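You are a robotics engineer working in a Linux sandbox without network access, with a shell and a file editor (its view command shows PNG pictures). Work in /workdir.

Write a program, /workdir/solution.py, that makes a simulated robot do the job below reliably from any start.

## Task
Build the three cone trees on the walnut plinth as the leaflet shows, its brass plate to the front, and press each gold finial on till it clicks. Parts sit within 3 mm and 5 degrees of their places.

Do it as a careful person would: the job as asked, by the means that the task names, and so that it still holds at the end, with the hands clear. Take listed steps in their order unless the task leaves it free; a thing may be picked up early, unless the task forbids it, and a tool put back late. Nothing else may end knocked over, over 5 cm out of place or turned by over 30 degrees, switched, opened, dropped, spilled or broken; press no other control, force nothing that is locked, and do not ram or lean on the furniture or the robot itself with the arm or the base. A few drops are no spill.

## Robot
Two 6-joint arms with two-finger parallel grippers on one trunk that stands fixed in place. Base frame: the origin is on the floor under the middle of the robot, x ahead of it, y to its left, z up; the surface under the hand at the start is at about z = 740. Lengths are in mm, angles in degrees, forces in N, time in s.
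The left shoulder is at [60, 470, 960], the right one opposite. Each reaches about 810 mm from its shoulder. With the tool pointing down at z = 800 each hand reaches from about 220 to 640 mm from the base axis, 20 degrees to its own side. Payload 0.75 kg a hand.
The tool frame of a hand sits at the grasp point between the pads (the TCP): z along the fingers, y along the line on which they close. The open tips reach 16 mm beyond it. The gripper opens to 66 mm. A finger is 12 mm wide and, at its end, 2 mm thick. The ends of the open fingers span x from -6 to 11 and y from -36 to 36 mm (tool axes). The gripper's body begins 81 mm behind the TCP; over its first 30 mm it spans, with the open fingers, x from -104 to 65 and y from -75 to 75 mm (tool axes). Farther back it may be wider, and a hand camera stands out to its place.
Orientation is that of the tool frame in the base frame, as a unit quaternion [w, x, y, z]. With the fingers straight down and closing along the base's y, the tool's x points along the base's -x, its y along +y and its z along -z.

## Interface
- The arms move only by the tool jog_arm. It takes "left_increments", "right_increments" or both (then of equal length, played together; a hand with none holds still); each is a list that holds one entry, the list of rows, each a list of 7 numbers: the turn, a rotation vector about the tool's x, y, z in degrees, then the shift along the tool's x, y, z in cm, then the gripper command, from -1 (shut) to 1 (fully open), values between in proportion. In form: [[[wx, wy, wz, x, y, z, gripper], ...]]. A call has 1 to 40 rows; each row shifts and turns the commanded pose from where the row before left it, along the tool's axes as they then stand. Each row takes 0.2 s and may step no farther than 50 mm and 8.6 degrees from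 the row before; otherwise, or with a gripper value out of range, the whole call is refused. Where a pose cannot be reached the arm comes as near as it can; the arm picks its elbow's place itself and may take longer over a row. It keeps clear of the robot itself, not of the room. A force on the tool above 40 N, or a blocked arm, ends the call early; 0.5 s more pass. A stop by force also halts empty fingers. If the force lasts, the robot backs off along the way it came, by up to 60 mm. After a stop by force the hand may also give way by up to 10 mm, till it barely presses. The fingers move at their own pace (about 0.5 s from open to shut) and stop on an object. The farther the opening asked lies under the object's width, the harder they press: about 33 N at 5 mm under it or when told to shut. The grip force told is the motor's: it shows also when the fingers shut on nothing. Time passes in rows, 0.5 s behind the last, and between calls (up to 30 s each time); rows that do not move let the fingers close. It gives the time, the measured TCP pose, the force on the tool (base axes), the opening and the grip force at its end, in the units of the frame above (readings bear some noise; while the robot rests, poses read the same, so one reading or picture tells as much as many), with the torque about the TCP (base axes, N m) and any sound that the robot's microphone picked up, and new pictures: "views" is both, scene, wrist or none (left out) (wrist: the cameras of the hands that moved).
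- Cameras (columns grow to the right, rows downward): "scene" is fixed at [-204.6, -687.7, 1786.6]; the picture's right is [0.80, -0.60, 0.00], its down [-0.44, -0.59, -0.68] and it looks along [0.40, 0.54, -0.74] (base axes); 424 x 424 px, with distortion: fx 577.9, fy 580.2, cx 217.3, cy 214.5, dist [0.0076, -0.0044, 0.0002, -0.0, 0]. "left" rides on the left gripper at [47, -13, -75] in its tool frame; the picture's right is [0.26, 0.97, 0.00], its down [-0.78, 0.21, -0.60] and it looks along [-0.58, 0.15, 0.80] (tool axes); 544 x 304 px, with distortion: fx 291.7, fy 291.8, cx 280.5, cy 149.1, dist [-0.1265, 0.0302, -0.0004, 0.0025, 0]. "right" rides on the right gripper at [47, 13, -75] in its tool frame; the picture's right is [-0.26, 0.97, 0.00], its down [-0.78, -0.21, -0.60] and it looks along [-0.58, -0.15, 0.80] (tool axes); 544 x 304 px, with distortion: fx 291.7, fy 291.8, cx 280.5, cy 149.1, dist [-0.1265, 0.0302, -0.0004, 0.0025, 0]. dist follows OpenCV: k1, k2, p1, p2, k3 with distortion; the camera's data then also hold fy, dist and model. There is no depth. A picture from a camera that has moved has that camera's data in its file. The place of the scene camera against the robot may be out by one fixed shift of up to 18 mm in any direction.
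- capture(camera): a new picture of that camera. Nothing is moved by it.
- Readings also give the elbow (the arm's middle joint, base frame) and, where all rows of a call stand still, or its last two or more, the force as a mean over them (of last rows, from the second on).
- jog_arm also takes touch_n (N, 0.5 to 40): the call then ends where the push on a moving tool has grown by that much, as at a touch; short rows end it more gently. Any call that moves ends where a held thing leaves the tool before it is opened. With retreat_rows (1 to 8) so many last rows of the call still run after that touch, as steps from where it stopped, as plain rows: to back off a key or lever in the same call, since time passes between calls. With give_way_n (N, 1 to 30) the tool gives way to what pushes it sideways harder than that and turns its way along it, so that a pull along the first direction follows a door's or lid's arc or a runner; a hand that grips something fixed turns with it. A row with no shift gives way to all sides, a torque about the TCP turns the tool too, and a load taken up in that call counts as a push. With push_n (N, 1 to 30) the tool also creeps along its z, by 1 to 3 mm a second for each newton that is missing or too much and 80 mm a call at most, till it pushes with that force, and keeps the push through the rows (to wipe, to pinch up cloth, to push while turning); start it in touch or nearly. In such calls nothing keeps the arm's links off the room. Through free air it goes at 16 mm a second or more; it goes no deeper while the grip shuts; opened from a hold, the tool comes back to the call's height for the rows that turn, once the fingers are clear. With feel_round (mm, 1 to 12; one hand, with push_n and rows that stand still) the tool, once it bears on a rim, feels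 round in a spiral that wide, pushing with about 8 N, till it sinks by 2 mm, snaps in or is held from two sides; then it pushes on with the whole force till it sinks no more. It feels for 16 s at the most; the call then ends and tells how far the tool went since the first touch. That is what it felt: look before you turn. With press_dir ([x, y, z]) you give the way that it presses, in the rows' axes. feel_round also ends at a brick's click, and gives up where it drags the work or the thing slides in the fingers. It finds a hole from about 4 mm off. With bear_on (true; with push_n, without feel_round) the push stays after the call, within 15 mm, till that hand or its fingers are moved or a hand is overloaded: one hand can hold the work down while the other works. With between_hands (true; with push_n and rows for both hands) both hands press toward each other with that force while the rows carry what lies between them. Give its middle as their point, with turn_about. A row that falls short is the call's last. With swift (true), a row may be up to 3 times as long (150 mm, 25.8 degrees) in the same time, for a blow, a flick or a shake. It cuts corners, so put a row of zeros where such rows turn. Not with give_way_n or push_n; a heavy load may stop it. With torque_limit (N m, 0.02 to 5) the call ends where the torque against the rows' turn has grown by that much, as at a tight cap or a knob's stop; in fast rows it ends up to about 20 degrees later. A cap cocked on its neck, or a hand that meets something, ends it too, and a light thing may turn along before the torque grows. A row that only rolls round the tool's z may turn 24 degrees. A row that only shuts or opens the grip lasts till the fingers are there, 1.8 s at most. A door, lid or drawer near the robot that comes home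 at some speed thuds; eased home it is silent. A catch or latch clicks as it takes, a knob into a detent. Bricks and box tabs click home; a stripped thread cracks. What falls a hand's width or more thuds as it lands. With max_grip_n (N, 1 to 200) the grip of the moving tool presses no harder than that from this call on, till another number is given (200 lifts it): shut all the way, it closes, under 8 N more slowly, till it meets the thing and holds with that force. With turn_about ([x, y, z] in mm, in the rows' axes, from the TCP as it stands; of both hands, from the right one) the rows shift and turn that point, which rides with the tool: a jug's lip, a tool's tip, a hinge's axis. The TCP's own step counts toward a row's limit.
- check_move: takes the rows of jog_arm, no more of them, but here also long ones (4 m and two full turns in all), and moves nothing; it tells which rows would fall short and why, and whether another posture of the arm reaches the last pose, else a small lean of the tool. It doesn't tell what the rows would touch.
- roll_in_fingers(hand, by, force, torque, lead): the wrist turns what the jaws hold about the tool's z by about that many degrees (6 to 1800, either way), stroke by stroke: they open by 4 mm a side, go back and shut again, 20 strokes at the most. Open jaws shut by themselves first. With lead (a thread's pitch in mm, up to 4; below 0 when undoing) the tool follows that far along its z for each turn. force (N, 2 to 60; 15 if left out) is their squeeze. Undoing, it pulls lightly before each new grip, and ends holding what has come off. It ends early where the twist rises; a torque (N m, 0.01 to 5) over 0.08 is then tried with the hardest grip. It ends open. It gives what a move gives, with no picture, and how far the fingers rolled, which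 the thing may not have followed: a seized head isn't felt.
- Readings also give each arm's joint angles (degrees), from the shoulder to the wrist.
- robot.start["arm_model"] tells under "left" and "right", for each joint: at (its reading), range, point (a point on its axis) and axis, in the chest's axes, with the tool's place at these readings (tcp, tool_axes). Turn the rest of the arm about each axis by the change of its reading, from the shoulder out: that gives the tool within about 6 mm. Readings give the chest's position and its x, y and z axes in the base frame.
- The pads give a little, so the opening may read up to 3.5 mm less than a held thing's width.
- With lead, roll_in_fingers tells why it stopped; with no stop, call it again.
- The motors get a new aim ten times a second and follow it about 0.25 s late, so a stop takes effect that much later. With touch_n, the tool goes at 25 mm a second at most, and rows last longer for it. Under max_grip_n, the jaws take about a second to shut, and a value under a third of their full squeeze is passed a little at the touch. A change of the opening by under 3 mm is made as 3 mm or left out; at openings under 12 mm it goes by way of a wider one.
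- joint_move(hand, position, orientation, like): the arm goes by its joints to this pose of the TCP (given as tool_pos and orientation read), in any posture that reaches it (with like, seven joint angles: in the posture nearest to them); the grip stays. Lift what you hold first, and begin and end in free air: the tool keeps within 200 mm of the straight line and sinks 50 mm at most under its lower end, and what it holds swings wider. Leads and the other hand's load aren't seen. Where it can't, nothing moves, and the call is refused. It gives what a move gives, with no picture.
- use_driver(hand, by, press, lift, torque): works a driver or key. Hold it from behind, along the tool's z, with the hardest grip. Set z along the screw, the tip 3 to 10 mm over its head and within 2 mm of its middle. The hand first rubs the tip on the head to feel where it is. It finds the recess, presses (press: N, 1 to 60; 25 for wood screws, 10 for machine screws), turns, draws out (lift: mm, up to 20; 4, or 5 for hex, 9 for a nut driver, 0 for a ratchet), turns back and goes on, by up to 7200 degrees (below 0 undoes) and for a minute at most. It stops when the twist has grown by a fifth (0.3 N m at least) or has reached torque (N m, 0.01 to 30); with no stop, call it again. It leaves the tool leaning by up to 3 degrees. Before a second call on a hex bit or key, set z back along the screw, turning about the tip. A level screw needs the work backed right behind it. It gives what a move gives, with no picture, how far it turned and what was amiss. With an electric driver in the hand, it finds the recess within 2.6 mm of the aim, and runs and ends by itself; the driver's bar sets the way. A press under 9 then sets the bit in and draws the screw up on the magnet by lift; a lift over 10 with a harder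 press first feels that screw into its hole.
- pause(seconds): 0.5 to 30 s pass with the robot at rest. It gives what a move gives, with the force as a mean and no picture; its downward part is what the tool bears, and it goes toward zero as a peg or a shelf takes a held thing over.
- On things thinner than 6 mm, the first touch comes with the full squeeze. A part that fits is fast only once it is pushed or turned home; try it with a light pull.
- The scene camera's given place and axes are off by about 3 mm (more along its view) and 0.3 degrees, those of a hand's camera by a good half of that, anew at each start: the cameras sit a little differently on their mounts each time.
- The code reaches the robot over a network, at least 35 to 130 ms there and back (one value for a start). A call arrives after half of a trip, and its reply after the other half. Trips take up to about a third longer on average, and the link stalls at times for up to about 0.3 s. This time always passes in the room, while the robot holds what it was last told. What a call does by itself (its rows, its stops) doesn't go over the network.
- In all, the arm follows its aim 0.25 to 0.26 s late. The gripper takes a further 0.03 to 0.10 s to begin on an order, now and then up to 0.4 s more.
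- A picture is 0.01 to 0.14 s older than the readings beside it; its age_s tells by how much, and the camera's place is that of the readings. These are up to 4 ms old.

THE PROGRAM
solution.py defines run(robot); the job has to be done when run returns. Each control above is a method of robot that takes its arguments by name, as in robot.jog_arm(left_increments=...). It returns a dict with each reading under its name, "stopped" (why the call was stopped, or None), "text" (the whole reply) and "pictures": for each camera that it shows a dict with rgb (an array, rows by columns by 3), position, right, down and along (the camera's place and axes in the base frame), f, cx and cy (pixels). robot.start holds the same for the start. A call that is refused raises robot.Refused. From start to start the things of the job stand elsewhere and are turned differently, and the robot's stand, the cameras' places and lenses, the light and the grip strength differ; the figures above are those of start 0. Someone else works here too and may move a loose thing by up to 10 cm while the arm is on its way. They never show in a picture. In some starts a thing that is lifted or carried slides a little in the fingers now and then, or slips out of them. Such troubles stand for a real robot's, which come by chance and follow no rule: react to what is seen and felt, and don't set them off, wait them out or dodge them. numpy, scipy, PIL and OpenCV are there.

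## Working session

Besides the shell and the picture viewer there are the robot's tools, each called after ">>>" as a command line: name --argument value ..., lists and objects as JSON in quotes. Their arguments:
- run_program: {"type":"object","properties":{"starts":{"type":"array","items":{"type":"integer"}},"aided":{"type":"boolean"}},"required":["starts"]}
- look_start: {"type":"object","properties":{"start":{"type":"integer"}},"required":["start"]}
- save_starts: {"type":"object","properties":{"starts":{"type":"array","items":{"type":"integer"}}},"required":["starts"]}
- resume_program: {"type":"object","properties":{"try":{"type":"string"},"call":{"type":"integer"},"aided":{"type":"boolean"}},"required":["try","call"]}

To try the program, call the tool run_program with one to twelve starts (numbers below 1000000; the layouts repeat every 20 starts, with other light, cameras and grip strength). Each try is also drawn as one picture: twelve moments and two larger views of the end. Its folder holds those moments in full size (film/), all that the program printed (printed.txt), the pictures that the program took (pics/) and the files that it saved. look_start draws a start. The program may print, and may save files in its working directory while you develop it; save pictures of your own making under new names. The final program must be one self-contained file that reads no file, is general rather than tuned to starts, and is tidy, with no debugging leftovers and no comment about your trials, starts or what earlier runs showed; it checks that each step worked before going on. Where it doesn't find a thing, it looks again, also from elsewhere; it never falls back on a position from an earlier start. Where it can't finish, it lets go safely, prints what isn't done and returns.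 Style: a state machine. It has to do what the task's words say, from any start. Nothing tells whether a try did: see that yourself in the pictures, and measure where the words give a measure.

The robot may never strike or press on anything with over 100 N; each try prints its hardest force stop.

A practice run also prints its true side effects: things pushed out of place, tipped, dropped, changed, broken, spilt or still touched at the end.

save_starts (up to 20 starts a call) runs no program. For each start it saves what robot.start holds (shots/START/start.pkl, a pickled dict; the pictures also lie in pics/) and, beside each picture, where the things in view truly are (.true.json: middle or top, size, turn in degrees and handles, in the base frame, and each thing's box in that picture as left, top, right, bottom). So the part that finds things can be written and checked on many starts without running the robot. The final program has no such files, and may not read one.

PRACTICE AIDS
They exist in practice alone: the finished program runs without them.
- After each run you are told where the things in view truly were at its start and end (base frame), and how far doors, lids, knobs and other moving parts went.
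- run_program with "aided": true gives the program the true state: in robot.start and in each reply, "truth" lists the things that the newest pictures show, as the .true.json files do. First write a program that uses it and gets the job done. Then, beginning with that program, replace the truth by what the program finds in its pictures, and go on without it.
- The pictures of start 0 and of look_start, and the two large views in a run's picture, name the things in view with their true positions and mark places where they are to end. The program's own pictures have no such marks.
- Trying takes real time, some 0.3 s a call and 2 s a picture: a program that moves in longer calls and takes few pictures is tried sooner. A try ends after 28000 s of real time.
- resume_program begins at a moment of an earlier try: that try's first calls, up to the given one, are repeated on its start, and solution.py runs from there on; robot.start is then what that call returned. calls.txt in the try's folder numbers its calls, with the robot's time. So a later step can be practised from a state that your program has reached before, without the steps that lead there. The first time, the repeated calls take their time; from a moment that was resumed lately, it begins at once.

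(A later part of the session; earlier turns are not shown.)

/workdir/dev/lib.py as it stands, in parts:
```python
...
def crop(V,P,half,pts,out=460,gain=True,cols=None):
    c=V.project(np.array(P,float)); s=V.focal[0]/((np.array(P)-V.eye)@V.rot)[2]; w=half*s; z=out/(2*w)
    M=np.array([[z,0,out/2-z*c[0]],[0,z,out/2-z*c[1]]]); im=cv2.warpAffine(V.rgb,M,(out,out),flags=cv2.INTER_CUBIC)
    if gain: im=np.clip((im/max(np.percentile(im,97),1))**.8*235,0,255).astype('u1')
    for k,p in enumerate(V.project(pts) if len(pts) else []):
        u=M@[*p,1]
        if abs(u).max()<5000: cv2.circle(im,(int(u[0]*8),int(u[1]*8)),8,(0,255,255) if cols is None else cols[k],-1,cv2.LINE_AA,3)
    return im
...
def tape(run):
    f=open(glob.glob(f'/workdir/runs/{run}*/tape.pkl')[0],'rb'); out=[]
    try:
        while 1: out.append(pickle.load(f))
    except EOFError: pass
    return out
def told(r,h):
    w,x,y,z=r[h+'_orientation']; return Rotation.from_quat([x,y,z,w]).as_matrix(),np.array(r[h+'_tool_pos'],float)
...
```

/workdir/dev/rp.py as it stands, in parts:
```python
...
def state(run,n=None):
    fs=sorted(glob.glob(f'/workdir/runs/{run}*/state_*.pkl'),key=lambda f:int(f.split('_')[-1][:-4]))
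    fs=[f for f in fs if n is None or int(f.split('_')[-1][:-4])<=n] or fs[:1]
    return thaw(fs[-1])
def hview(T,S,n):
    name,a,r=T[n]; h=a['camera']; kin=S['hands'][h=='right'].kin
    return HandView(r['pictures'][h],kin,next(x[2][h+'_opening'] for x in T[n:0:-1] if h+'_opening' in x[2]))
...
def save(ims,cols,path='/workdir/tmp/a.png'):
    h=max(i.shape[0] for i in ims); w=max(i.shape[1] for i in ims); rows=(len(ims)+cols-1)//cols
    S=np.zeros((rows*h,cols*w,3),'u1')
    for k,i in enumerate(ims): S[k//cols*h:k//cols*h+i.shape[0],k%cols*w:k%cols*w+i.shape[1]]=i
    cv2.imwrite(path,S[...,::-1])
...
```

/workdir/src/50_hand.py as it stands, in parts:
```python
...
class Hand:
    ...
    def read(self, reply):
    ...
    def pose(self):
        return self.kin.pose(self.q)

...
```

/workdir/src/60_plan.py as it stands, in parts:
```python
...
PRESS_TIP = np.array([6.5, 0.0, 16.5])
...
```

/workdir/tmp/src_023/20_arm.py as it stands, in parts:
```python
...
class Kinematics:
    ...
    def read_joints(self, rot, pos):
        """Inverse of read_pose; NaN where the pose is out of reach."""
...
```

```bash
cd /workdir && awk '/== .*finial/{f=1} f' runs/024_start48/log.txt | grep -v "  go " | cut -c1-230 | head -130
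```

```text
   == right finial [ 339.7 -377.4  757. ] tilt 90 -> 2 None lean 45 q [ 28.4  44.9  94.8 -12.2  82.9  -9.1]
[740 t930 c37] sight
   fit measured d [-0.5  0.2  0.4] foot [351.8  91.  812.2] tilt 0.2 sup 0.70 T[445.0, -380.0, 761.0] 0
   fit tenon_in d [ 0.3  0.1 -0.1] foot [352.1  90.8 913.4] tilt 0.1 sup 0.50 T[445.0, -380.0, 761.0] 0
[745 t946 c37] approach
   fit approach d [-0.5  0.2 -0.1] foot [ 339.2 -377.1  756.9] tilt 90.0 sup 0.48 T[445.0, -380.0, 761.0] 0
[749 t953 c37] grasp
   grip [ 4.1  0.  10.2] lean 45.2 open 22.0 y off 0.5
[755 t961 c37] carry
   held 756 [ 3.5  0.8 10.2] lean 45.1 side 0.1 sup 0.43 open 22.0 mid [ 351.  -365.1  801.8] T[445.0, -380.0, 761.0] 0
[756 t961 c37] mate
   held 758 [ 3.6  0.6 10.2] lean 44.9 side -0.1 sup 0.48 open 22.0 mid [353.6  87.7 946.3] T[445.0, -380.0, 761.0] 0
   fit measured d [ 0.2  0.2 -0. ] foot [352.   90.9 812.2] tilt 0.0 sup 0.60 T[445.0, -380.0, 761.0] 0
   fit tenon_in d [ 0.3  0.  -0.1] foot [352.2  90.8 913.4] tilt 0.1 sup 0.50 T[445.0, -380.0, 761.0] 0
      sink 762 True 802:(0.8 0.8 0.3) 933:(0.1 1.5 0.5) 930:(-0.4 0.6 0.6) 927:(0.0 0.5 -4.1) 921:(0.2 -0.3 -1.4)
      sink 763 True 917:(-0.3 -0.3 -1.8)
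   held 764 [ 3.5  0.6 10.4] lean 45.2 side 0.0 sup 0.48 open 22.0 mid [352.1  90.7 930.1] T[445.0, -380.0, 761.0] 0
[764 t970 c37] release
   fit see_placed d [-0.   0.  -2.7] foot [352.2  91.  915.1] tilt 0.5 sup 0.65 T[445.0, -380.0, 761.0] 0
   book 2 finial True
[768 t975 c37] choose
   == left press finial [352.2  91.  915.1] tilt 1 -> 2 None lean 10 q [ 52.   21.6  85.6  -0.1  64.9 -29.5]
[768 t975 c37] sight
   fit measured d [ 1.5 -1.  -0.2] foot [353.5  90.  914.9] tilt 0.7 sup 0.64 T[445.0, -380.0, 761.0] 0
[773 t987 c38] press
      push 1.5 z 954.8 [-0.5 -0.3 -1.2] [-1.9  1.9  5.2] 13.2
      push 3.0 z 954.8 [ 0.8 -0.1 -0. ] [ 2.5 -4.2 11.7] 13.2
      push 4.5 z 954.8 [ 0.8  0.2 -0. ] [ 3.1 -3.6 13. ] 13.2
      push 6.0 z 954.4 [ 0.1  1.7 -0.4] [-3.7  4.3 10.6] 13.2
      push 7.5 z 954.4 [0.2 1.7 0. ] [-0.1 -0.9 14. ] 13.2
      push 9.0 z 954.1 [ 0.5  2.  -0.3] [-0.3 -0.1 15. ] 13.2
      !! 786 None ['heard: snap']
      push 10.5 z 953.1 [ 0.7  1.7 -1. ] [-2.1  3.9 14.7] 13.4
      !! 788 stopped in row 3 (left hand): the held thing left the tool; the commanded pose is now the measured one []
   TROUBLE 788 the left arm stopped early: stopped in row 3 (left hand): the held thing left the tool; the commanded pose is now the measured one
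[788 t1006 c38] recover
[790 t1008 c38] survey
   stock 2 [('finia', 260, -383, 746, 0), ('finia', 440, -385, 746, 0)] holes [ 352.6 -119.4  775.7  353.7  -15.2  774.6  353.3   91.8  774.8]
[837 t1085 c44] choose
   == right finial [ 440.  -384.7  746. ] tilt 0 -> 0 None lean 10 q [  9.8  26.4 116.2  14.4  30.4 -61.3]
[837 t1085 c44] sight
   fit measured d [ 0.6  2.2 -1.2] foot [ 354.6 -118.4  811.5] tilt 1.3 sup 0.59 T[355.0, 94.0, 928.0] 0
   fit tenon_in d [ 1.1 -0.   0.1] foot [ 353.9 -119.   892.9] tilt 0.2 sup 0.40 T[355.0, 94.0, 928.0] 0
[841 t1097 c45] approach
   fit approach d [0.  0.9 0.1] foot [ 440.  -383.8  746.1] tilt 0.1 sup 0.53 T[445.0, -380.0, 761.0] 0
[844 t1102 c45] grasp
   grip [2.6 0.  9.2] lean 9.9 open 21.3 y off 0.2
[850 t1109 c45] carry
   held 851 [2.8 0.6 8.8] lean 10.3 side 0.0 sup 0.56 open 21.3 mid [ 438.  -384.   806.3] T[443.0, -381.0, 806.0] 1
[851 t1109 c45] mate
   held 853 [ 0.8 -0.1 13.8] lean 21.3 side -1.0 sup 0.50 open 21.3 mid [ 358.9 -119.2  927. ] T[358.0, -118.0, 931.0] 1
   fit measured d [ 0.1 -0.  -0.1] foot [ 354.8 -118.2  811.4] tilt 1.4 sup 0.57 T[358.0, -118.0, 931.0] 1
   fit tenon_in d [ 1.1 -0.   0.1] foot [ 354.1 -119.   892.7] tilt 0.3 sup 0.41 T[358.0, -118.0, 931.0] 1
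      sink 858 True 791:(-1.6 -0.1 -0.4) 912:(0.3 0.1 -3.8) 909:(-1.2 0.2 -1.4) 906:(-0.9 0.4 -1.2) 903:(-1.1 -0.4 -0.8) 900:(0.3 -0.8 -1.3)
      sink 860 True 896:(0.7 0.0 1.5) 894:(0.1 -0.2 -1.3)
   held 861 [2.9 0.6 8.4] lean 8.6 side -0.4 sup 0.70 open 21.3 mid [ 350.6 -122.2  912.3] T[353.0, -119.0, 911.0] 14
   TROUBLE 861 the finial has slid in the fingers
[861 t1120 c45] recover
[865 t1125 c45] carry
   held 866 [3.1 0.6 8.1] lean 8.7 side -0.2 sup 0.67 open 21.3 mid [ 349.5 -123.4  935.5] T[352.0, -120.0, 934.0] 13
[866 t1125 c45] sight
   held 868 [3.1 0.6 7.7] lean 12.3 side -1.1 sup 0.67 open 21.3 mid [ 324.5 -154.2  896.7] T[328.0, -151.0, 895.0] 1
   held 870 [ 3.5  0.5 10.9] lean -16.2 side -1.1 sup 0.56 open 21.3 mid [323.4 -63.3 907.3] T[326.0, -60.0, 909.0] 9
   fit measured d [-1.1 -1.   0.4] foot [ 353.3 -118.9  811.8] tilt 1.4 sup 0.66 T[326.0, -60.0, 909.0] 9
   fit tenon_in d [-0.4 -1.  -0. ] foot [ 351.4 -121.   893.1] tilt 0.2 sup 0.42 T[326.0, -60.0, 909.0] 9
[870 t1130 c45] mate
   held 872 [3.4 0.7 7.6] lean 8.1 side -1.0 sup 0.58 open 21.3 mid [ 353.2 -119.4  939. ] T[355.0, -116.0, 938.0] 25
   TROUBLE 872 the finial has slid in the fingers
[872 t1134 c46] recover
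[873 t1136 c46] survey
   held 899 [3.  0.6 7.9] lean 8.3 side -0.7 sup 0.64 open 21.1 mid [ 274.9 -447.6 1017.2] T[279.0, -445.0, 1016.0] 14
   held 901 [3.4 0.7 7.6] lean 8.2 side -0.8 sup 0.66 open 21.1 mid [ 313.5 -338.8 1049.5] T[317.0, -336.0, 1048.0] 25
   held 903 [3.3 0.7 7.6] lean 8.7 side -0.8 sup 0.74 open 21.1 mid [ 447.7 -191.6 1033.5] T[450.0, -187.0, 1032.0] 22
   held 905 [3.4 0.8 7.5] lean 8.2 side -0.8 sup 0.68 open 21.1 mid [ 235.8 -171.9 1028.5] T[239.0, -170.0, 1027.0] 24
   held 907 [3.3 0.7 7.5] lean 8.7 side -0.8 sup 0.70 open 21.1 mid [ 269.9  -99.1 1053.1] T[273.0, -96.0, 1051.0] 1
   held 909 [3.4 0.8 7.4] lean 8.4 side -0.7 sup 0.55 open 21.1 mid [ 331.3 -246.5 1071.5] T[336.0, -243.0, 1070.0] 15
   held 911 [3.4 0.8 7.5] lean 8.4 side -0.6 sup 0.65 open 21.1 mid [ 333.  -171.4 1036.4] T[337.0, -168.0, 1035.0] 15
   held 913 [3.2 0.7 7.6] lean 8.6 side -0.6 sup 0.64 open 21.1 mid [ 318.4 -138.5 1021. ] T[322.0, -135.0, 1020.0] 43
   held 915 [3.4 0.7 7.5] lean 8.7 side -0.7 sup 0.73 open 21.1 mid [ 470.2 -147.  1019. ] T[474.0, -142.0, 1017.0] 5
   held 917 [3.4 0.7 7.5] lean 8.7 side -0.7 sup 0.76 open 21.1 mid [ 460.8 -542.8 1063.8] T[467.0, -538.0, 1062.0] 7
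   held 919 [3.1 0.6 7.7] lean 8.4 side -0.7 sup 0.67 open 21.1 mid [ 256.4 -471.4 1014.2] T[263.0, -468.0, 1012.0] 23
   stock 1 [('finia', 260, -383, 746, 0)] holes [ 352.6 -119.4  775.7  353.7  -15.2  774.6  353.3   91.8  774.8]
[920 t1214 c53] carry
   held 921 [3.3 0.7 7.6] lean 8.5 side -0.7 sup 0.77 open 21.1 mid [ 276.8 -479.4 1064.2] T[282.0, -476.0, 1063.0] 9
[921 t1214 c53] sight
   held 923 [3.4 0.6 7.6] lean 7.5 side -1.1 sup 0.44 open 21.1 mid [ 326.  -109.2  924.2] T[329.0, -106.0, 923.0] 4
   held 925 [3.4 0.7 7.6] lean 7.7 side -0.8 sup 0.54 open 21.1 mid [334.5 -75.2 915.3] T[337.0, -72.0, 914.0] 4
   fit measured d [-0.2 -0.2 -0.3] foot [ 353.3 -118.2  811.6] tilt 1.9 sup 0.42 T[337.0, -72.0, 914.0] 4
   fit tenon_in d [-0.5 -0.8 -0.5] foot [ 351.1 -121.   892.3] tilt 0.3 sup 0.44 T[337.0, -72.0, 914.0] 4
[925 t1227 c53] mate
   held 927 [3.3 0.7 7.6] lean 8.1 side -0.8 sup 0.54 open 21.1 mid [ 350.4 -120.8  936.6] T[354.0, -117.0, 935.0] 0
   fit measured d [ 0.1  0.  -0. ] foot [ 353.9 -118.4  811.5] tilt 2.1 sup 0.44 T[354.0, -117.0, 935.0] 0
   fit tenon_in d [-0.5 -0.9 -0.8] foot [ 351.2 -121.   892. ] tilt 0.3 sup 0.49 T[354.0, -117.0, 935.0] 0
      sink 933 True 905:(-1.6 -1.9 -2.8) 913:(-1.1 -1.5 -1.4) 921:(-0.6 -1.0 -1.0) 911:(0.8 0.1 -0.3) 908:(0.5 -0.2 -0.5) 906:(-0.3 -0.3 -2.4) 901:(0.2 0.1 1.2) 898:(0.2 0.6 1.1) 896:(0.2 0.5 0.8)
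      sink 934 True 894:(1.3 -0.4 1.0)
   held 935 [3.2 0.6 7.6] lean 9.8 side -1.5 sup 0.65 open 21.1 mid [ 352.8 -120.9  910.5] T[356.0, -118.0, 909.0] 1
[935 t1235 c53] release
   fit see_placed d [ 1.  -0.7 -2.3] foot [ 352.3 -121.6  896.4] tilt 0.3 sup 0.65 T[356.0, -118.0, 909.0] 1
   book 0 finial True
[939 t1240 c53] choose
   == right press finial [ 352.3 -121.6  896.4] tilt 0 -> 0 None lean 10 q [53.5 18.9 92.8 -8.1 59.8 47.9]
[939 t1240 c53] sight
   fit measured d [ 1.3 -0.  -2.1] foot [ 353.6 -121.4  894.3] tilt 0.7 sup 0.68 T[356.0, -118.0, 909.0] 1
[943 t1247 c53] press
      push 1.5 z 934.7 [-0.   0.8 -0.5] [1.4 1.4 5.9] 13.4
      !! 951 None ['heard: snap']
      push 3.0 z 932.5 [-1.7  0.2 -2.2] [2.2 1.4 6.4] 13.0
   fit measured d [ 3.2  2.5 -0.4] foot [ 356.8 -118.9  893.9] tilt 0.9 sup 0.73 T[359.0, -116.0, 908.0] 1
[956 t1261 c53] choose
   == right finial [ 260.  -383.2  746.2] tilt 0 -> 1 None lean 35 q [   3.3   24.5  133.4   28.8   51.8 -159.7]
[956 t1261 c53] sight
   fit measured d [-0.3  0.2 -0.5] foot [353.2 -14.8 812. ] tilt 0.1 sup 0.65 T[354.0, 94.0, 928.0] 0
   fit tenon_in d [0.2 0.9 0.1] foot [353.2 -14.  933.4] tilt 0.1 sup 0.50 T[354.0, 94.0, 928.0] 0
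[960 t1267 c54] approach
   fit approach d [-2.1  0.3  0.1] foot [ 257.9 -382.9  746.3] tilt 0.0 sup 0.75 T[354.0, 94.0, 928.0] 0
[963 t1273 c54] grasp
   grip [ 1.5  0.  10.1] lean 34.9 open 22.0 y off 1.8
[969 t1281 c54] carry
   held 970 [1.7 0.5 9.8] lean 34.8 side 0.0 sup 0.55 open 22.0 mid [ 259.9 -381.8  807.4] T[354.0, 94.0, 928.0] 0
[970 t1281 c54] mate
   held 972 [ 1.7  0.5 10.1] lean 34.9 side -0.0 sup 0.51 open 22.0 mid [351.3 -13.7 965.5] T[354.0, 94.0, 928.0] 0
   fit measured d [ 0.2  0.1 -0.1] foot [353.1 -14.8 811.9] tilt 0.1 sup 0.63 T[354.0, 94.0, 928.0] 0
   fit tenon_in d [0.2 0.9 0.1] foot [353.4 -13.9 933.3] tilt 0.1 sup 0.50 T[354.0, 94.0, 928.0] 0
      sink 978 True 791:(0.9 0.2 0.2) 953:(0.3 0.9 0.1) 950:(0.6 0.2 1.2) 947:(0.5 0.4 0.3) 945:(-0.6 0.5 0.4) 942:(-0.1 -0.6 0.1) 940:(0.1 -0.5 -1.3)
      sink 979 True 936:(0.1 -0.2 -0.0)
   held 980 [ 1.6  0.4 10.1] lean 34.9 side -0.1 sup 0.48 open 22.0 mid [353.4 -13.9 951.4] T[354.0, 94.0, 928.0] 0
[980 t1291 c54] release
   fit see_placed d [ 0.3 -0.2 -2.6] foot [353.7 -14.4 935. ] tilt 1.0 sup 0.75 T[354.0, 94.0, 928.0] 0
   book 1 finial True
[984 t1296 c54] choose
```

```bash
cd /workdir && awk '/^\[984 /{f=1} f' runs/024_start48/log.txt | grep -v "  go " | cut -c1-230 | head -50; echo ======; awk '/== .*finial/{f=1} f' runs/024_start50/log.txt | grep -v "  go " | cut -c1-200 | head -75
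```

```text
[984 t1296 c54] choose
   == right press finial [353.7 -14.4 935. ] tilt 1 -> 1 None lean 11 q [57.6 32.9 62.3  0.2 73.4 -1.4]
[984 t1296 c54] sight
   fit measured d [-0.1 -0.3 -0.6] foot [353.1 -14.2 934.4] tilt 1.1 sup 0.63 T[354.0, 94.0, 928.0] 0
[988 t1301 c54] press
      push 1.5 z 975.0 [-0.2 -0.1 -1.3] [ 0.6 -0.7  3.6] 13.0
      !! 996 None ['heard: thud']
      push 3.0 z 968.5 [-2.8 -1.3 -6.4] [-4.2 -6.4  0. ] 12.5
      !! 997 None ['heard: thud']
      push 4.5 z 960.9 [-1.6 -1.  -7.6] [0.6 1.4 3.3] 12.5
   fit measured d [-3.2  5.3  1.4] foot [349.9  -8.8 935.7] tilt 1.3 sup 0.18 T[354.0, 94.0, 928.0] 0
   TROUBLE 1002 the tree was not seen
[1002 t1316 c54] recover
[1004 t1319 c54] survey
   stock 0 [] holes [ 352.6 -119.4  775.7  353.7  -15.2  774.6  353.3   91.8  774.8]
[1051 t1396 c62] choose
   == right press finial [353.1 -14.2 934.4] tilt 1 -> 1 None lean 11 q [57.6 32.9 62.5  0.2 73.2 -1.3]
[1051 t1396 c62] sight
   fit measured d [ 0.2 -0.9  0.5] foot [353.1 -15.1 934.9] tilt 1.4 sup 0.20 T[359.0, -116.0, 908.0] 0
   TROUBLE 1055 the tree was not seen
[1055 t1410 c62] recover
[1057 t1412 c62] survey
   stock 0 [] holes [ 352.6 -119.4  775.7  353.7  -15.2  774.6  353.3   91.8  774.8]
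[1104 t1493 c68] choose
   == right press finial [353.1 -14.2 934.4] tilt 1 -> 1 None lean 11 q [57.6 32.9 62.5  0.2 73.2 -1.3]
[1104 t1493 c68] sight
   fit measured d [ 0.1 -0.1 -0.2] foot [353.4 -14.5 934.2] tilt 0.8 sup 0.22 T[354.0, 94.0, 928.0] 0
   TROUBLE 1108 the tree was not seen
[1108 t1505 c68] recover
[1110 t1508 c68] survey
   stock 0 [] holes [ 352.6 -119.4  775.7  353.7  -15.2  774.6  353.3   91.8  774.8]
[1157 t1589 c75] choose
   == right press finial [353.1 -14.2 934.4] tilt 1 -> 1 None lean 11 q [57.6 32.9 62.5  0.2 73.2 -1.3]
[1157 t1589 c75] sight
   fit measured d [-1.1  4.2 -0.3] foot [352.   -9.9 934. ] tilt 1.1 sup 0.11 T[354.0, 94.0, 928.0] 0
   TROUBLE 1161 the tree was not seen
[1161 t1602 c75] recover
[1163 t1604 c75] survey
   stock 0 [] holes [ 356.4 -119.   774.   356.   -14.   774.   355.6   91.   774. ]
[1210 t1683 c82] choose
   == right press finial [356. -14. 933.] tilt 0 -> 1 None lean 10 q [57.4 33.3 62.   0.2 73.3 -1.6]
[1210 t1683 c82] sight
   fit measured d [-1.   4.  -2.2] foot [354.9  -9.9 930.8] tilt 0.1 sup 0.16 T[354.0, 94.0, 928.0] 0
   TROUBLE 1214 the tree was not seen
[1214 t1696 c82] recover
[1216 t1699 c82] survey
   stock 0 [] holes [ 356.4 -119.   774.   356.   -14.   774.   355.6   91.   774. ]
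[1263 t1782 c89] choose
   == right press finial [356. -14. 933.] tilt 0 -> 1 None lean 10 q [57.4 33.3 62.   0.2 73.3 -1.6]
[1263 t1782 c89] sight
======
   == right finial [ 493.  -328.4  746.4] tilt 0 -> 1 None lean 25 q [  9.6  33.4 106.5  37.5  33.9 -90.1]
[876 t1265 c69] sight
   fit measured d [ 0.4  1.5 -0.1] foot [405.5  43.5 811.8] tilt 1.7 sup 0.67 T[495.0, -330.0, 761.0] 0
   fit tenon_in d [ 0.6 -0.3  0.1] foot [405.8  39.7 933.1] tilt 0.0 sup 0.68 T[495.0, -330.0, 761.0] 0
[881 t1279 c69] approach
   fit approach d [1.1 1.3 0.1] foot [ 494.1 -327.2  746.5] tilt 0.3 sup 0.77 T[495.0, -330.0, 761.0] 0
[884 t1285 c69] grasp
   grip [3.  0.  9.6] lean 25.2 open 21.8 y off 0.2
[890 t1293 c69] carry
   held 891 [ 3.1 -0.1  9.6] lean 25.5 side 0.1 sup 0.74 open 21.8 mid [ 494.  -326.8  806.8] T[495.0, -330.0, 806.0] 0
[891 t1293 c69] mate
   held 893 [ 3.1 -0.1  9.5] lean 25.4 side 0.0 sup 0.70 open 21.8 mid [407.1  39.1 966.5] T[409.0, 37.0, 965.0] 1
   fit measured d [0.1 0.1 0. ] foot [405.5  43.5 811.8] tilt 1.7 sup 0.64 T[409.0, 37.0, 965.0] 1
   fit tenon_in d [ 0.5 -0.4  0. ] foot [405.8  39.6 933.1] tilt 0.2 sup 0.61 T[409.0, 37.0, 965.0] 1
      sink 899 True 791:(-0.4 0.6 0.1) 952:(1.3 -0.5 0.1) 949:(0.1 0.2 -0.2) 947:(0.3 0.5 1.5) 946:(-0.0 -0.4 -0.6) 943:(-0.3 0.6 -1.1) 941:(-0.5 -1.2 -1.8)
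      sink 900 True 936:(0.5 -1.3 0.4)
   held 901 [ 3.  -0.1  9.6] lean 25.3 side 0.0 sup 0.67 open 21.8 mid [406.4  38.6 952.5] T[408.0, 36.0, 951.0] 1
[901 t1305 c70] release
   fit see_placed d [-0.3 -1.1 -2.4] foot [405.2  38.4 935.6] tilt 1.4 sup 0.80 T[408.0, 37.0, 949.0] 1
   book 1 finial True
[905 t1310 c70] choose
   == left press finial [405.2  38.4 935.6] tilt 1 -> 1 None lean 17 q [ 47.2  32.   64.9  12.6  69.3 -45.9]
[905 t1310 c70] sight
   fit measured d [ 0.4 -0.1  0.8] foot [405.8  38.8 936.4] tilt 0.7 sup 0.54 T[408.0, 37.0, 949.0] 1
[910 t1323 c70] press
      push 1.5 z 976.4 [-1.1 -0.1 -2.8] [ 2.1 -1.8  3.9] 11.9
      push 3.0 z 972.8 [-0.2  1.1 -3.6] [ 1.6 -2.8  4.9] 12.2
      push 4.5 z 965.8 [-1.   2.1 -7.1] [ 2.2 -1.2  5.1] 11.9
   fit measured d [-0.9 -0.9 -0.6] foot [404.8  37.7 935.8] tilt 0.8 sup 0.44 T[408.0, 36.0, 949.0] 1
   TROUBLE 924 the finial did not click
[924 t1341 c70] recover
[926 t1344 c70] survey
   stock 2 [('finia', 313, -329, 746, 0), ('finia', 403, -329, 746, 0)] holes [403.1 -64.1 775.7 404.   41.5 775.  402.8 145.1 775.3]
[973 t1424 c77] choose
   == left press finial [404.8  37.7 935.8] tilt 1 -> 1 None lean 10 q [51.8 35.2 58.1 -0.7 75.8  1.7]
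[973 t1424 c77] sight
   fit measured d [ 0.5 -0.2  0.4] foot [405.1  37.9 936.2] tilt 1.4 sup 0.65 T[408.0, 36.0, 949.0] 1
[977 t1439 c77] press
      push 1.5 z 977.2 [-0.2  0.3 -0.9] [ 10.5 -12.5   4.2] 12.9
      push 3.0 z 974.9 [-0.5  0.8 -2.3] [ 11.1 -14.1   3.5] 13.2
      push 4.5 z 974.7 [-0.6  0.7 -0.2] [  9.2 -11.4   5.7] 13.2
      push 6.0 z 973.8 [-1.1  0.4 -0.9] [0.9 0.3 9.1] 13.9
      !! 988 None ['heard: snap']
      push 7.5 z 971.9 [-1.   0.1 -1.9] [ 4.4 -5.3 13.6] 14.2
      !! 990 stopped in row 3 (left hand): the held thing left the tool; the commanded pose is now the measured one []
   TROUBLE 990 the left arm stopped early: stopped in row 3 (left hand): the held thing left the tool; the commanded pose is now the measured one
[990 t1456 c77] recover
[992 t1459 c77] survey
   stock 2 [('finia', 403, -329, 746, 0), ('finia', 313, -329, 746, 0)] holes [403.1 -64.1 775.7 404.   41.5 775.  402.8 145.1 775.3]
[1039 t1542 c85] choose
   == right finial [ 403.1 -328.7  746. ] tilt 0 -> 0 None lean 10 q [ 18.9  24.8 119.6  13.5  31.5 -71.7]
[1039 t1542 c85] sight
   fit measured d [-0.7 -1.1 -0.5] foot [403.8 -65.  811.7] tilt 0.3 sup 0.63 T[407.0, 37.0, 948.0] 1
   fit tenon_in d [-0.7  0.9 -0.1] foot [403.5 -64.1 892.9] tilt 0.1 sup 0.53 T[407.0, 37.0, 948.0] 1
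[1043 t1556 c85] approach
   fit approach d [0.5 1.2 0. ] foot [ 403.6 -327.5  746. ] tilt 0.0 sup 0.68 T[405.0, -330.0, 761.0] 0
[1046 t1562 c85] grasp
   grip [3.8 0.  9.4] lean 9.9 open 21.8 y off 0.8
[1052 t1570 c85] carry
   held 1053 [ 3.7 -0.1  9. ] lean 10.4 side -0.1 sup 0.61 open 21.8 mid [ 403.1 -327.   805.6] T[405.0, -330.0, 805.0] 0
[1053 t1570 c85] mate
   held 1055 [ 3.7 -0.2  9.1] lean 10.0 side -0.2 sup 0.62 open 21.8 mid [404.9 -65.7 930.4] T[407.0, -68.0, 929.0] 1
   fit measured d [ 0.1 -0.  -0.1] foot [404.2 -65.2 811.6] tilt 0.1 sup 0.57 T[407.0, -68.0, 929.0] 1
   fit tenon_in d [-0.7  0.9 -0. ] foot [403.6 -64.1 892.9] tilt 0.2 sup 0.49 T[407.0, -68.0, 929.0] 1
      sink 1061 True 791:(-1.4 0.7 -1.3) 912:(0.7 0.6 1.5) 909:(0.1 -0.1 0.5) 907:(-0.3 -0.0 -0.1) 904:(-0.2 0.3 0.1) 902:(0.2 0.3 -0.4) 899:(0.1 -0.0 -0.2)
      sink 1062 True 896:(0.0 -0.5 -0.6)
   held 1063 [ 3.6 -0.1  9.2] lean 9.8 side 0.1 sup 0.62 open 21.8 mid [403.2 -64.7 910.7] T[405.0, -67.0, 910.0] 1
[1063 t1580 c86] release
   fit see_placed d [-0.6 -1.2 -2.5] foot [403.  -65.3 896.2] tilt 0.4 sup 0.72 T[406.0, -67.0, 909.0] 0
   book 0 finial True
[1067 t1585 c86] choose
   == right press finial [403.  -65.3 896.2] tilt 0 -> 0 None lean 10 q [ 49.4  31.9  71.7   1.   66.7 -18.8]
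[1067 t1585 c86] sight
   fit measured d [ 0.7  1.2 -1.4] foot [403.2 -64.4 894.8] tilt 0.7 sup 0.64 T[407.0, 37.0, 948.0] 1
[1071 t1589 c86] press
```

```bash
cd /workdir && cat > tmp/x.py <<'EOF'
exec(open('/workdir/dev/rp.py').read())
T=tape('024_start48'); S=state('024_start48',984); kin=S['hands'][1].kin
for n in range(984,1003):
    name,a,r=T[n]
    if name=='capture': print(n,'capture',[(t['name'],t['centre'],t['tilt']) for t in r['truth'] if 'finial' in t['name']]); continue
    q=kin.read_joints(*told(r,'right')); R,p=kin.pose(q)
    print(n,len(a.get('right_increments',[[]])[0]),'t',r['t'],p+R@PRESS_TIP,r['right_force'],r['right_opening'],r['right_grasp_force'],[l for l in r['text'].split('\n') if l.startswith('heard')])
ims=[hview(T,S,n).rgb for n in (983,984,986,988,1002) if T[n][0]=='capture']
save(ims,2)
EOF
python3 tmp/x.py; ls runs/024_start48/film | head -20
```

```text
984 capture [('gold finial', [354.0, 94.0, 928.0], 0)]
985 11 t 1298.7 [307.76  26.56 955.48] [-9.3, -16.9, -6.0] 44.0 0.0 []
986 capture [('gold finial', [354.0, 94.0, 928.0], 0)]
987 10 t 1301.4 [362.22 -23.1  986.13] [2.1, 3.1, 4.1] 44.0 0.0 []
988 capture [('gold finial', [354.0, 94.0, 928.0], 0)]
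989 4 t 1302.9 [354.13 -14.22 980.45] [-7.7, -13.4, -5.2] 44.0 0.0 []
990 3 t 1304.3 [354.39 -13.54 981.04] [-8.2, -14.4, -4.0] 13.0 0.0 []
991 1 t 1305.0 [353.94 -13.57 970.46] [8.8, 14.7, 3.1] 13.0 0.1 []
992 1 t 1305.8 [354.11 -13.06 969.1 ] [8.6, 13.5, 2.3] 13.0 0.1 []
993 1 t 1306.6 [353.8  -13.6  963.18] [0.6, 2.5, 3.9] 13.0 0.0 []
994 1 t 1307.4 [353.95 -14.07 958.85] [9.5, 14.8, 2.5] 13.0 0.0 []
995 3 t 1308.6 [353.42 -14.29 957.57] [0.6, -0.7, 3.6] 13.0 0.2 []
996 1 t 1309.9 [350.54 -15.74 951.22] [-4.2, -6.4, 0.0] 12.5 0.1 ['heard: thud']
997 3 t 1311.1 [350.35 -16.15 943.62] [0.6, 1.4, 3.3] 12.5 0.1 ['heard: thud']
998 2 t 1312.0 [349.97 -16.17 942.06] [6.2, 10.8, 2.5] 12.5 0.1 []
999 4 t 1313.4 [349.43 -17.24 960.43] [-0.2, -1.0, -5.5] 12.5 0.1 []
1000 2 t 1314.6 [349.53 -16.79 962.68] [5.3, 6.7, -0.2] 43.6 0.0 []
1001 6 t 1316.4 [ 348.23  -21.85 1011.5 ] [-7.9, -12.8, -5.6] 43.6 0.1 []
1002 capture [('gold finial', [354.0, 94.0, 928.0], 0)]
00_0s.png
01_59s.png
02_150s.png
03_237s.png
04_368s.png
05_566s.png
06_856s.png
07_1057s.png
08_1305s.png
09_1609s.png
10_2212s.png
11_2566s.png
```

View /workdir/tmp/a.png

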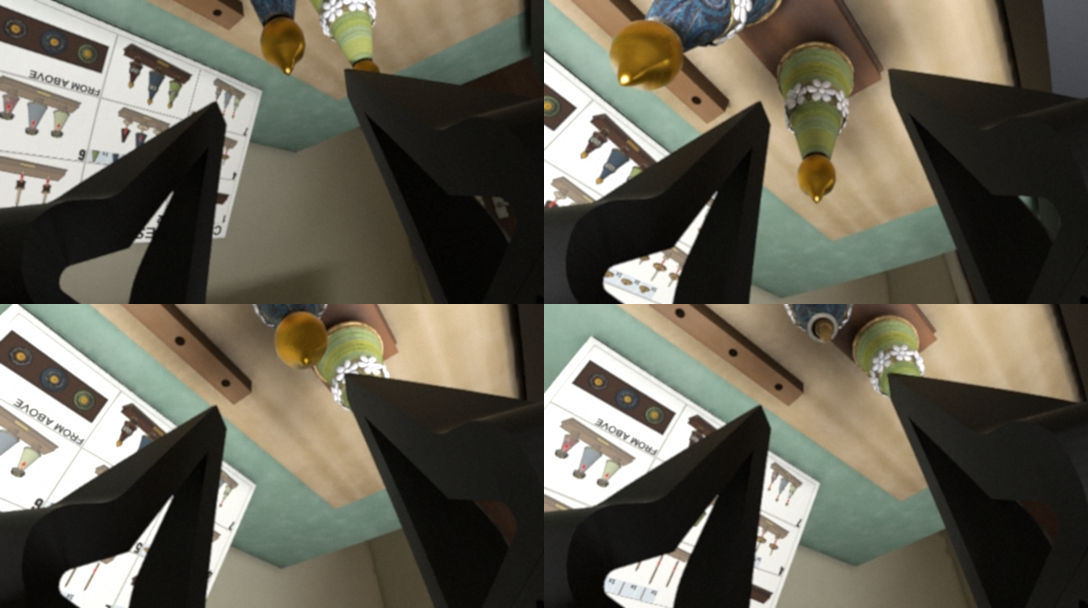

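```bash
cd /workdir && cat > tmp/x.py <<'EOF'
exec(open('/workdir/dev/rp.py').read())
run='024_start48'
T=tape(run); S=state(run,984); kin=S['hands'][1].kin
ims=[]
for n in (980,984,986,988,1002,1053,1055):
    V=hview(T,S,n); ims.append(crop(V,[353.1,-14.2,940],32,[],out=380))
save(ims,4)
print(open('src/25_gripper.py').read())
for n in range(993,998):
    name,a,r=T[n]; print(n,np.round(a['right_increments'][0],2).tolist(), r['right_joint angles'], r['right_torque'])
print(T[996][2]['text'])
EOF
python3 tmp/x.py
```

```text
@functools.lru_cache(maxsize=None)
def gripper_solids(opening, side):
    """The gripper as convex bodies in the tool's axes: the fingers first, then the body."""
    half = opening / 2
    bodies = []
    for s in (1, -1):
        sections = [((-1, 8), 0, 2, 16.5), ((-8, 12), 0, 9, 0), ((-24, 25), 3.5, 29, -35), ((-29, 29), 5, 29, -50)]
        bodies.append(np.vstack([box(xs, (s * (half + a), s * (half + b)), (z,)) for xs, a, b, z in sections]))
    bodies.append(box((-22, 21), (-half - 29, half + 29), (-73, -52)))
    bodies.append(box((-25, 23), (-75, 75), (-100, -73)))
    bodies.append(box((-40, 12), (-16, 16), (-135, -85)))
    bodies.append([[x, y, z] for x, z in ((-104, -96), (-64, -113), (-74, -135), (-112, -118), (-40, -135))
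                   for y in (-22, 22)])
    bodies.append(box((23, 64), (13 * side - 11, 13 * side + 11), (-93, -71)))
    bodies.append(np.vstack([40 * heading(np.arange(0, 360, 45.0)) + z * UP for z in (-135, -230)]))
    return [Solid(corners) for corners in bodies]


@functools.lru_cache(maxsize=None)
def gripper_points(opening, side):
    """Points spread over the gripper's outside: those of the fingers, and those of the body."""
    solids, groups = gripper_solids(opening, side), []
    for solid in solids:
        triangles = solid.corners[ConvexHull(solid.corners).simplices]
        shares = np.array([[a, b, 24 - a - b] for a in range(25) for b in range(25 - a)]) / 24
        points = (shares @ triangles).reshape(-1, 3)
        points = points[np.unique(np.floor(points / 10), axis=0, return_index=True)[1]]
        points = points[np.min([other.distance(points) for other in solids], 0) > -1]
        groups.append(np.vstack([solid.corners, points]))
    return np.vstack(groups[:2]), np.vstack(groups[2:])

993 [[-0.12, 2.57, -0.1, 0.59, -0.01, 2.72, -0.61]] [57.6, 33.3, 0.0, 57.2, 0.3, 78.1, -1.6] [-0.16, 0.08, -0.03]
994 [[0.31, -2.4, -0.02, -0.26, 0.19, -1.96, -0.61]] [57.6, 33.0, 0.0, 58.5, 0.2, 76.9, -1.5] [-0.11, 0.18, 0.01]
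995 [[-0.12, 0.94, -0.08, 0.18, 0.05, 0.82, -0.61], [-0.12, 0.94, -0.08, 0.18, 0.05, 0.82, -0.61], [-0.13, 0.94, -0.08, 0.18, 0.05, 0.82, -0.61]] [57.6, 33.1, 0.0, 58.5, 0.2, 76.9, -1.6] [0.02, -0.03, -0.02]
996 [[-0.0, 0.39, 0.0, 0.15, 0.0, 0.36, -0.61]] [57.8, 33.3, 0.0, 59.3, 0.3, 76.8, -1.4] [0.19, -0.07, -0.01]
997 [[0.01, -0.03, 0.03, 0.1, 0.01, 0.28, -0.61], [0.01, -0.03, 0.03, 0.1, 0.01, 0.28, -0.61], [0.01, -0.03, 0.03, 0.11, 0.01, 0.28, -0.61]] [57.8, 33.4, 0.0, 60.5, 0.3, 75.6, -1.4] [-0.19, 0.09, -0.02]
t: 1309.9
left_tool_pos: [279.2, 488.1, 1070.3]
left_orientation: [-0.002, -0.005, 0.999, 0.047]
left_force: [0.9, -0.6, -3.4]
left_torque: [0.07, -0.22, -0.02]
left_opening: 43.6
left_grasp_force: 0.0
left_joint angles: [0.1, -26.3, 0.0, 113.7, -5.4, 92.9, 0.5]
left_elbow: [-19.0, 470.3, 1255.0]
right_tool_pos: [353.0, -3.5, 968.0]
right_orientation: [0.08, -0.491, 0.866, 0.045]
right_force: [-4.2, -6.4, 0.0]
right_torque: [0.19, -0.07, -0.01]
right_opening: 12.5
right_grasp_force: 0.1
right_joint angles: [57.8, 33.3, 0.0, 59.3, 0.3, 76.8, -1.4]
right_elbow: [174.1, -288.0, 1177.9]
right joints allow a turn about the tool's z of: [170.0, -170.0]
chest position: [-0.0, 0.1, 960.0]
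chest axes: [[1.0, 0.0, 0.0], [0.0, 1.0, 0.0], [0.0, 0.0, 1.0]]
heard: thud
```

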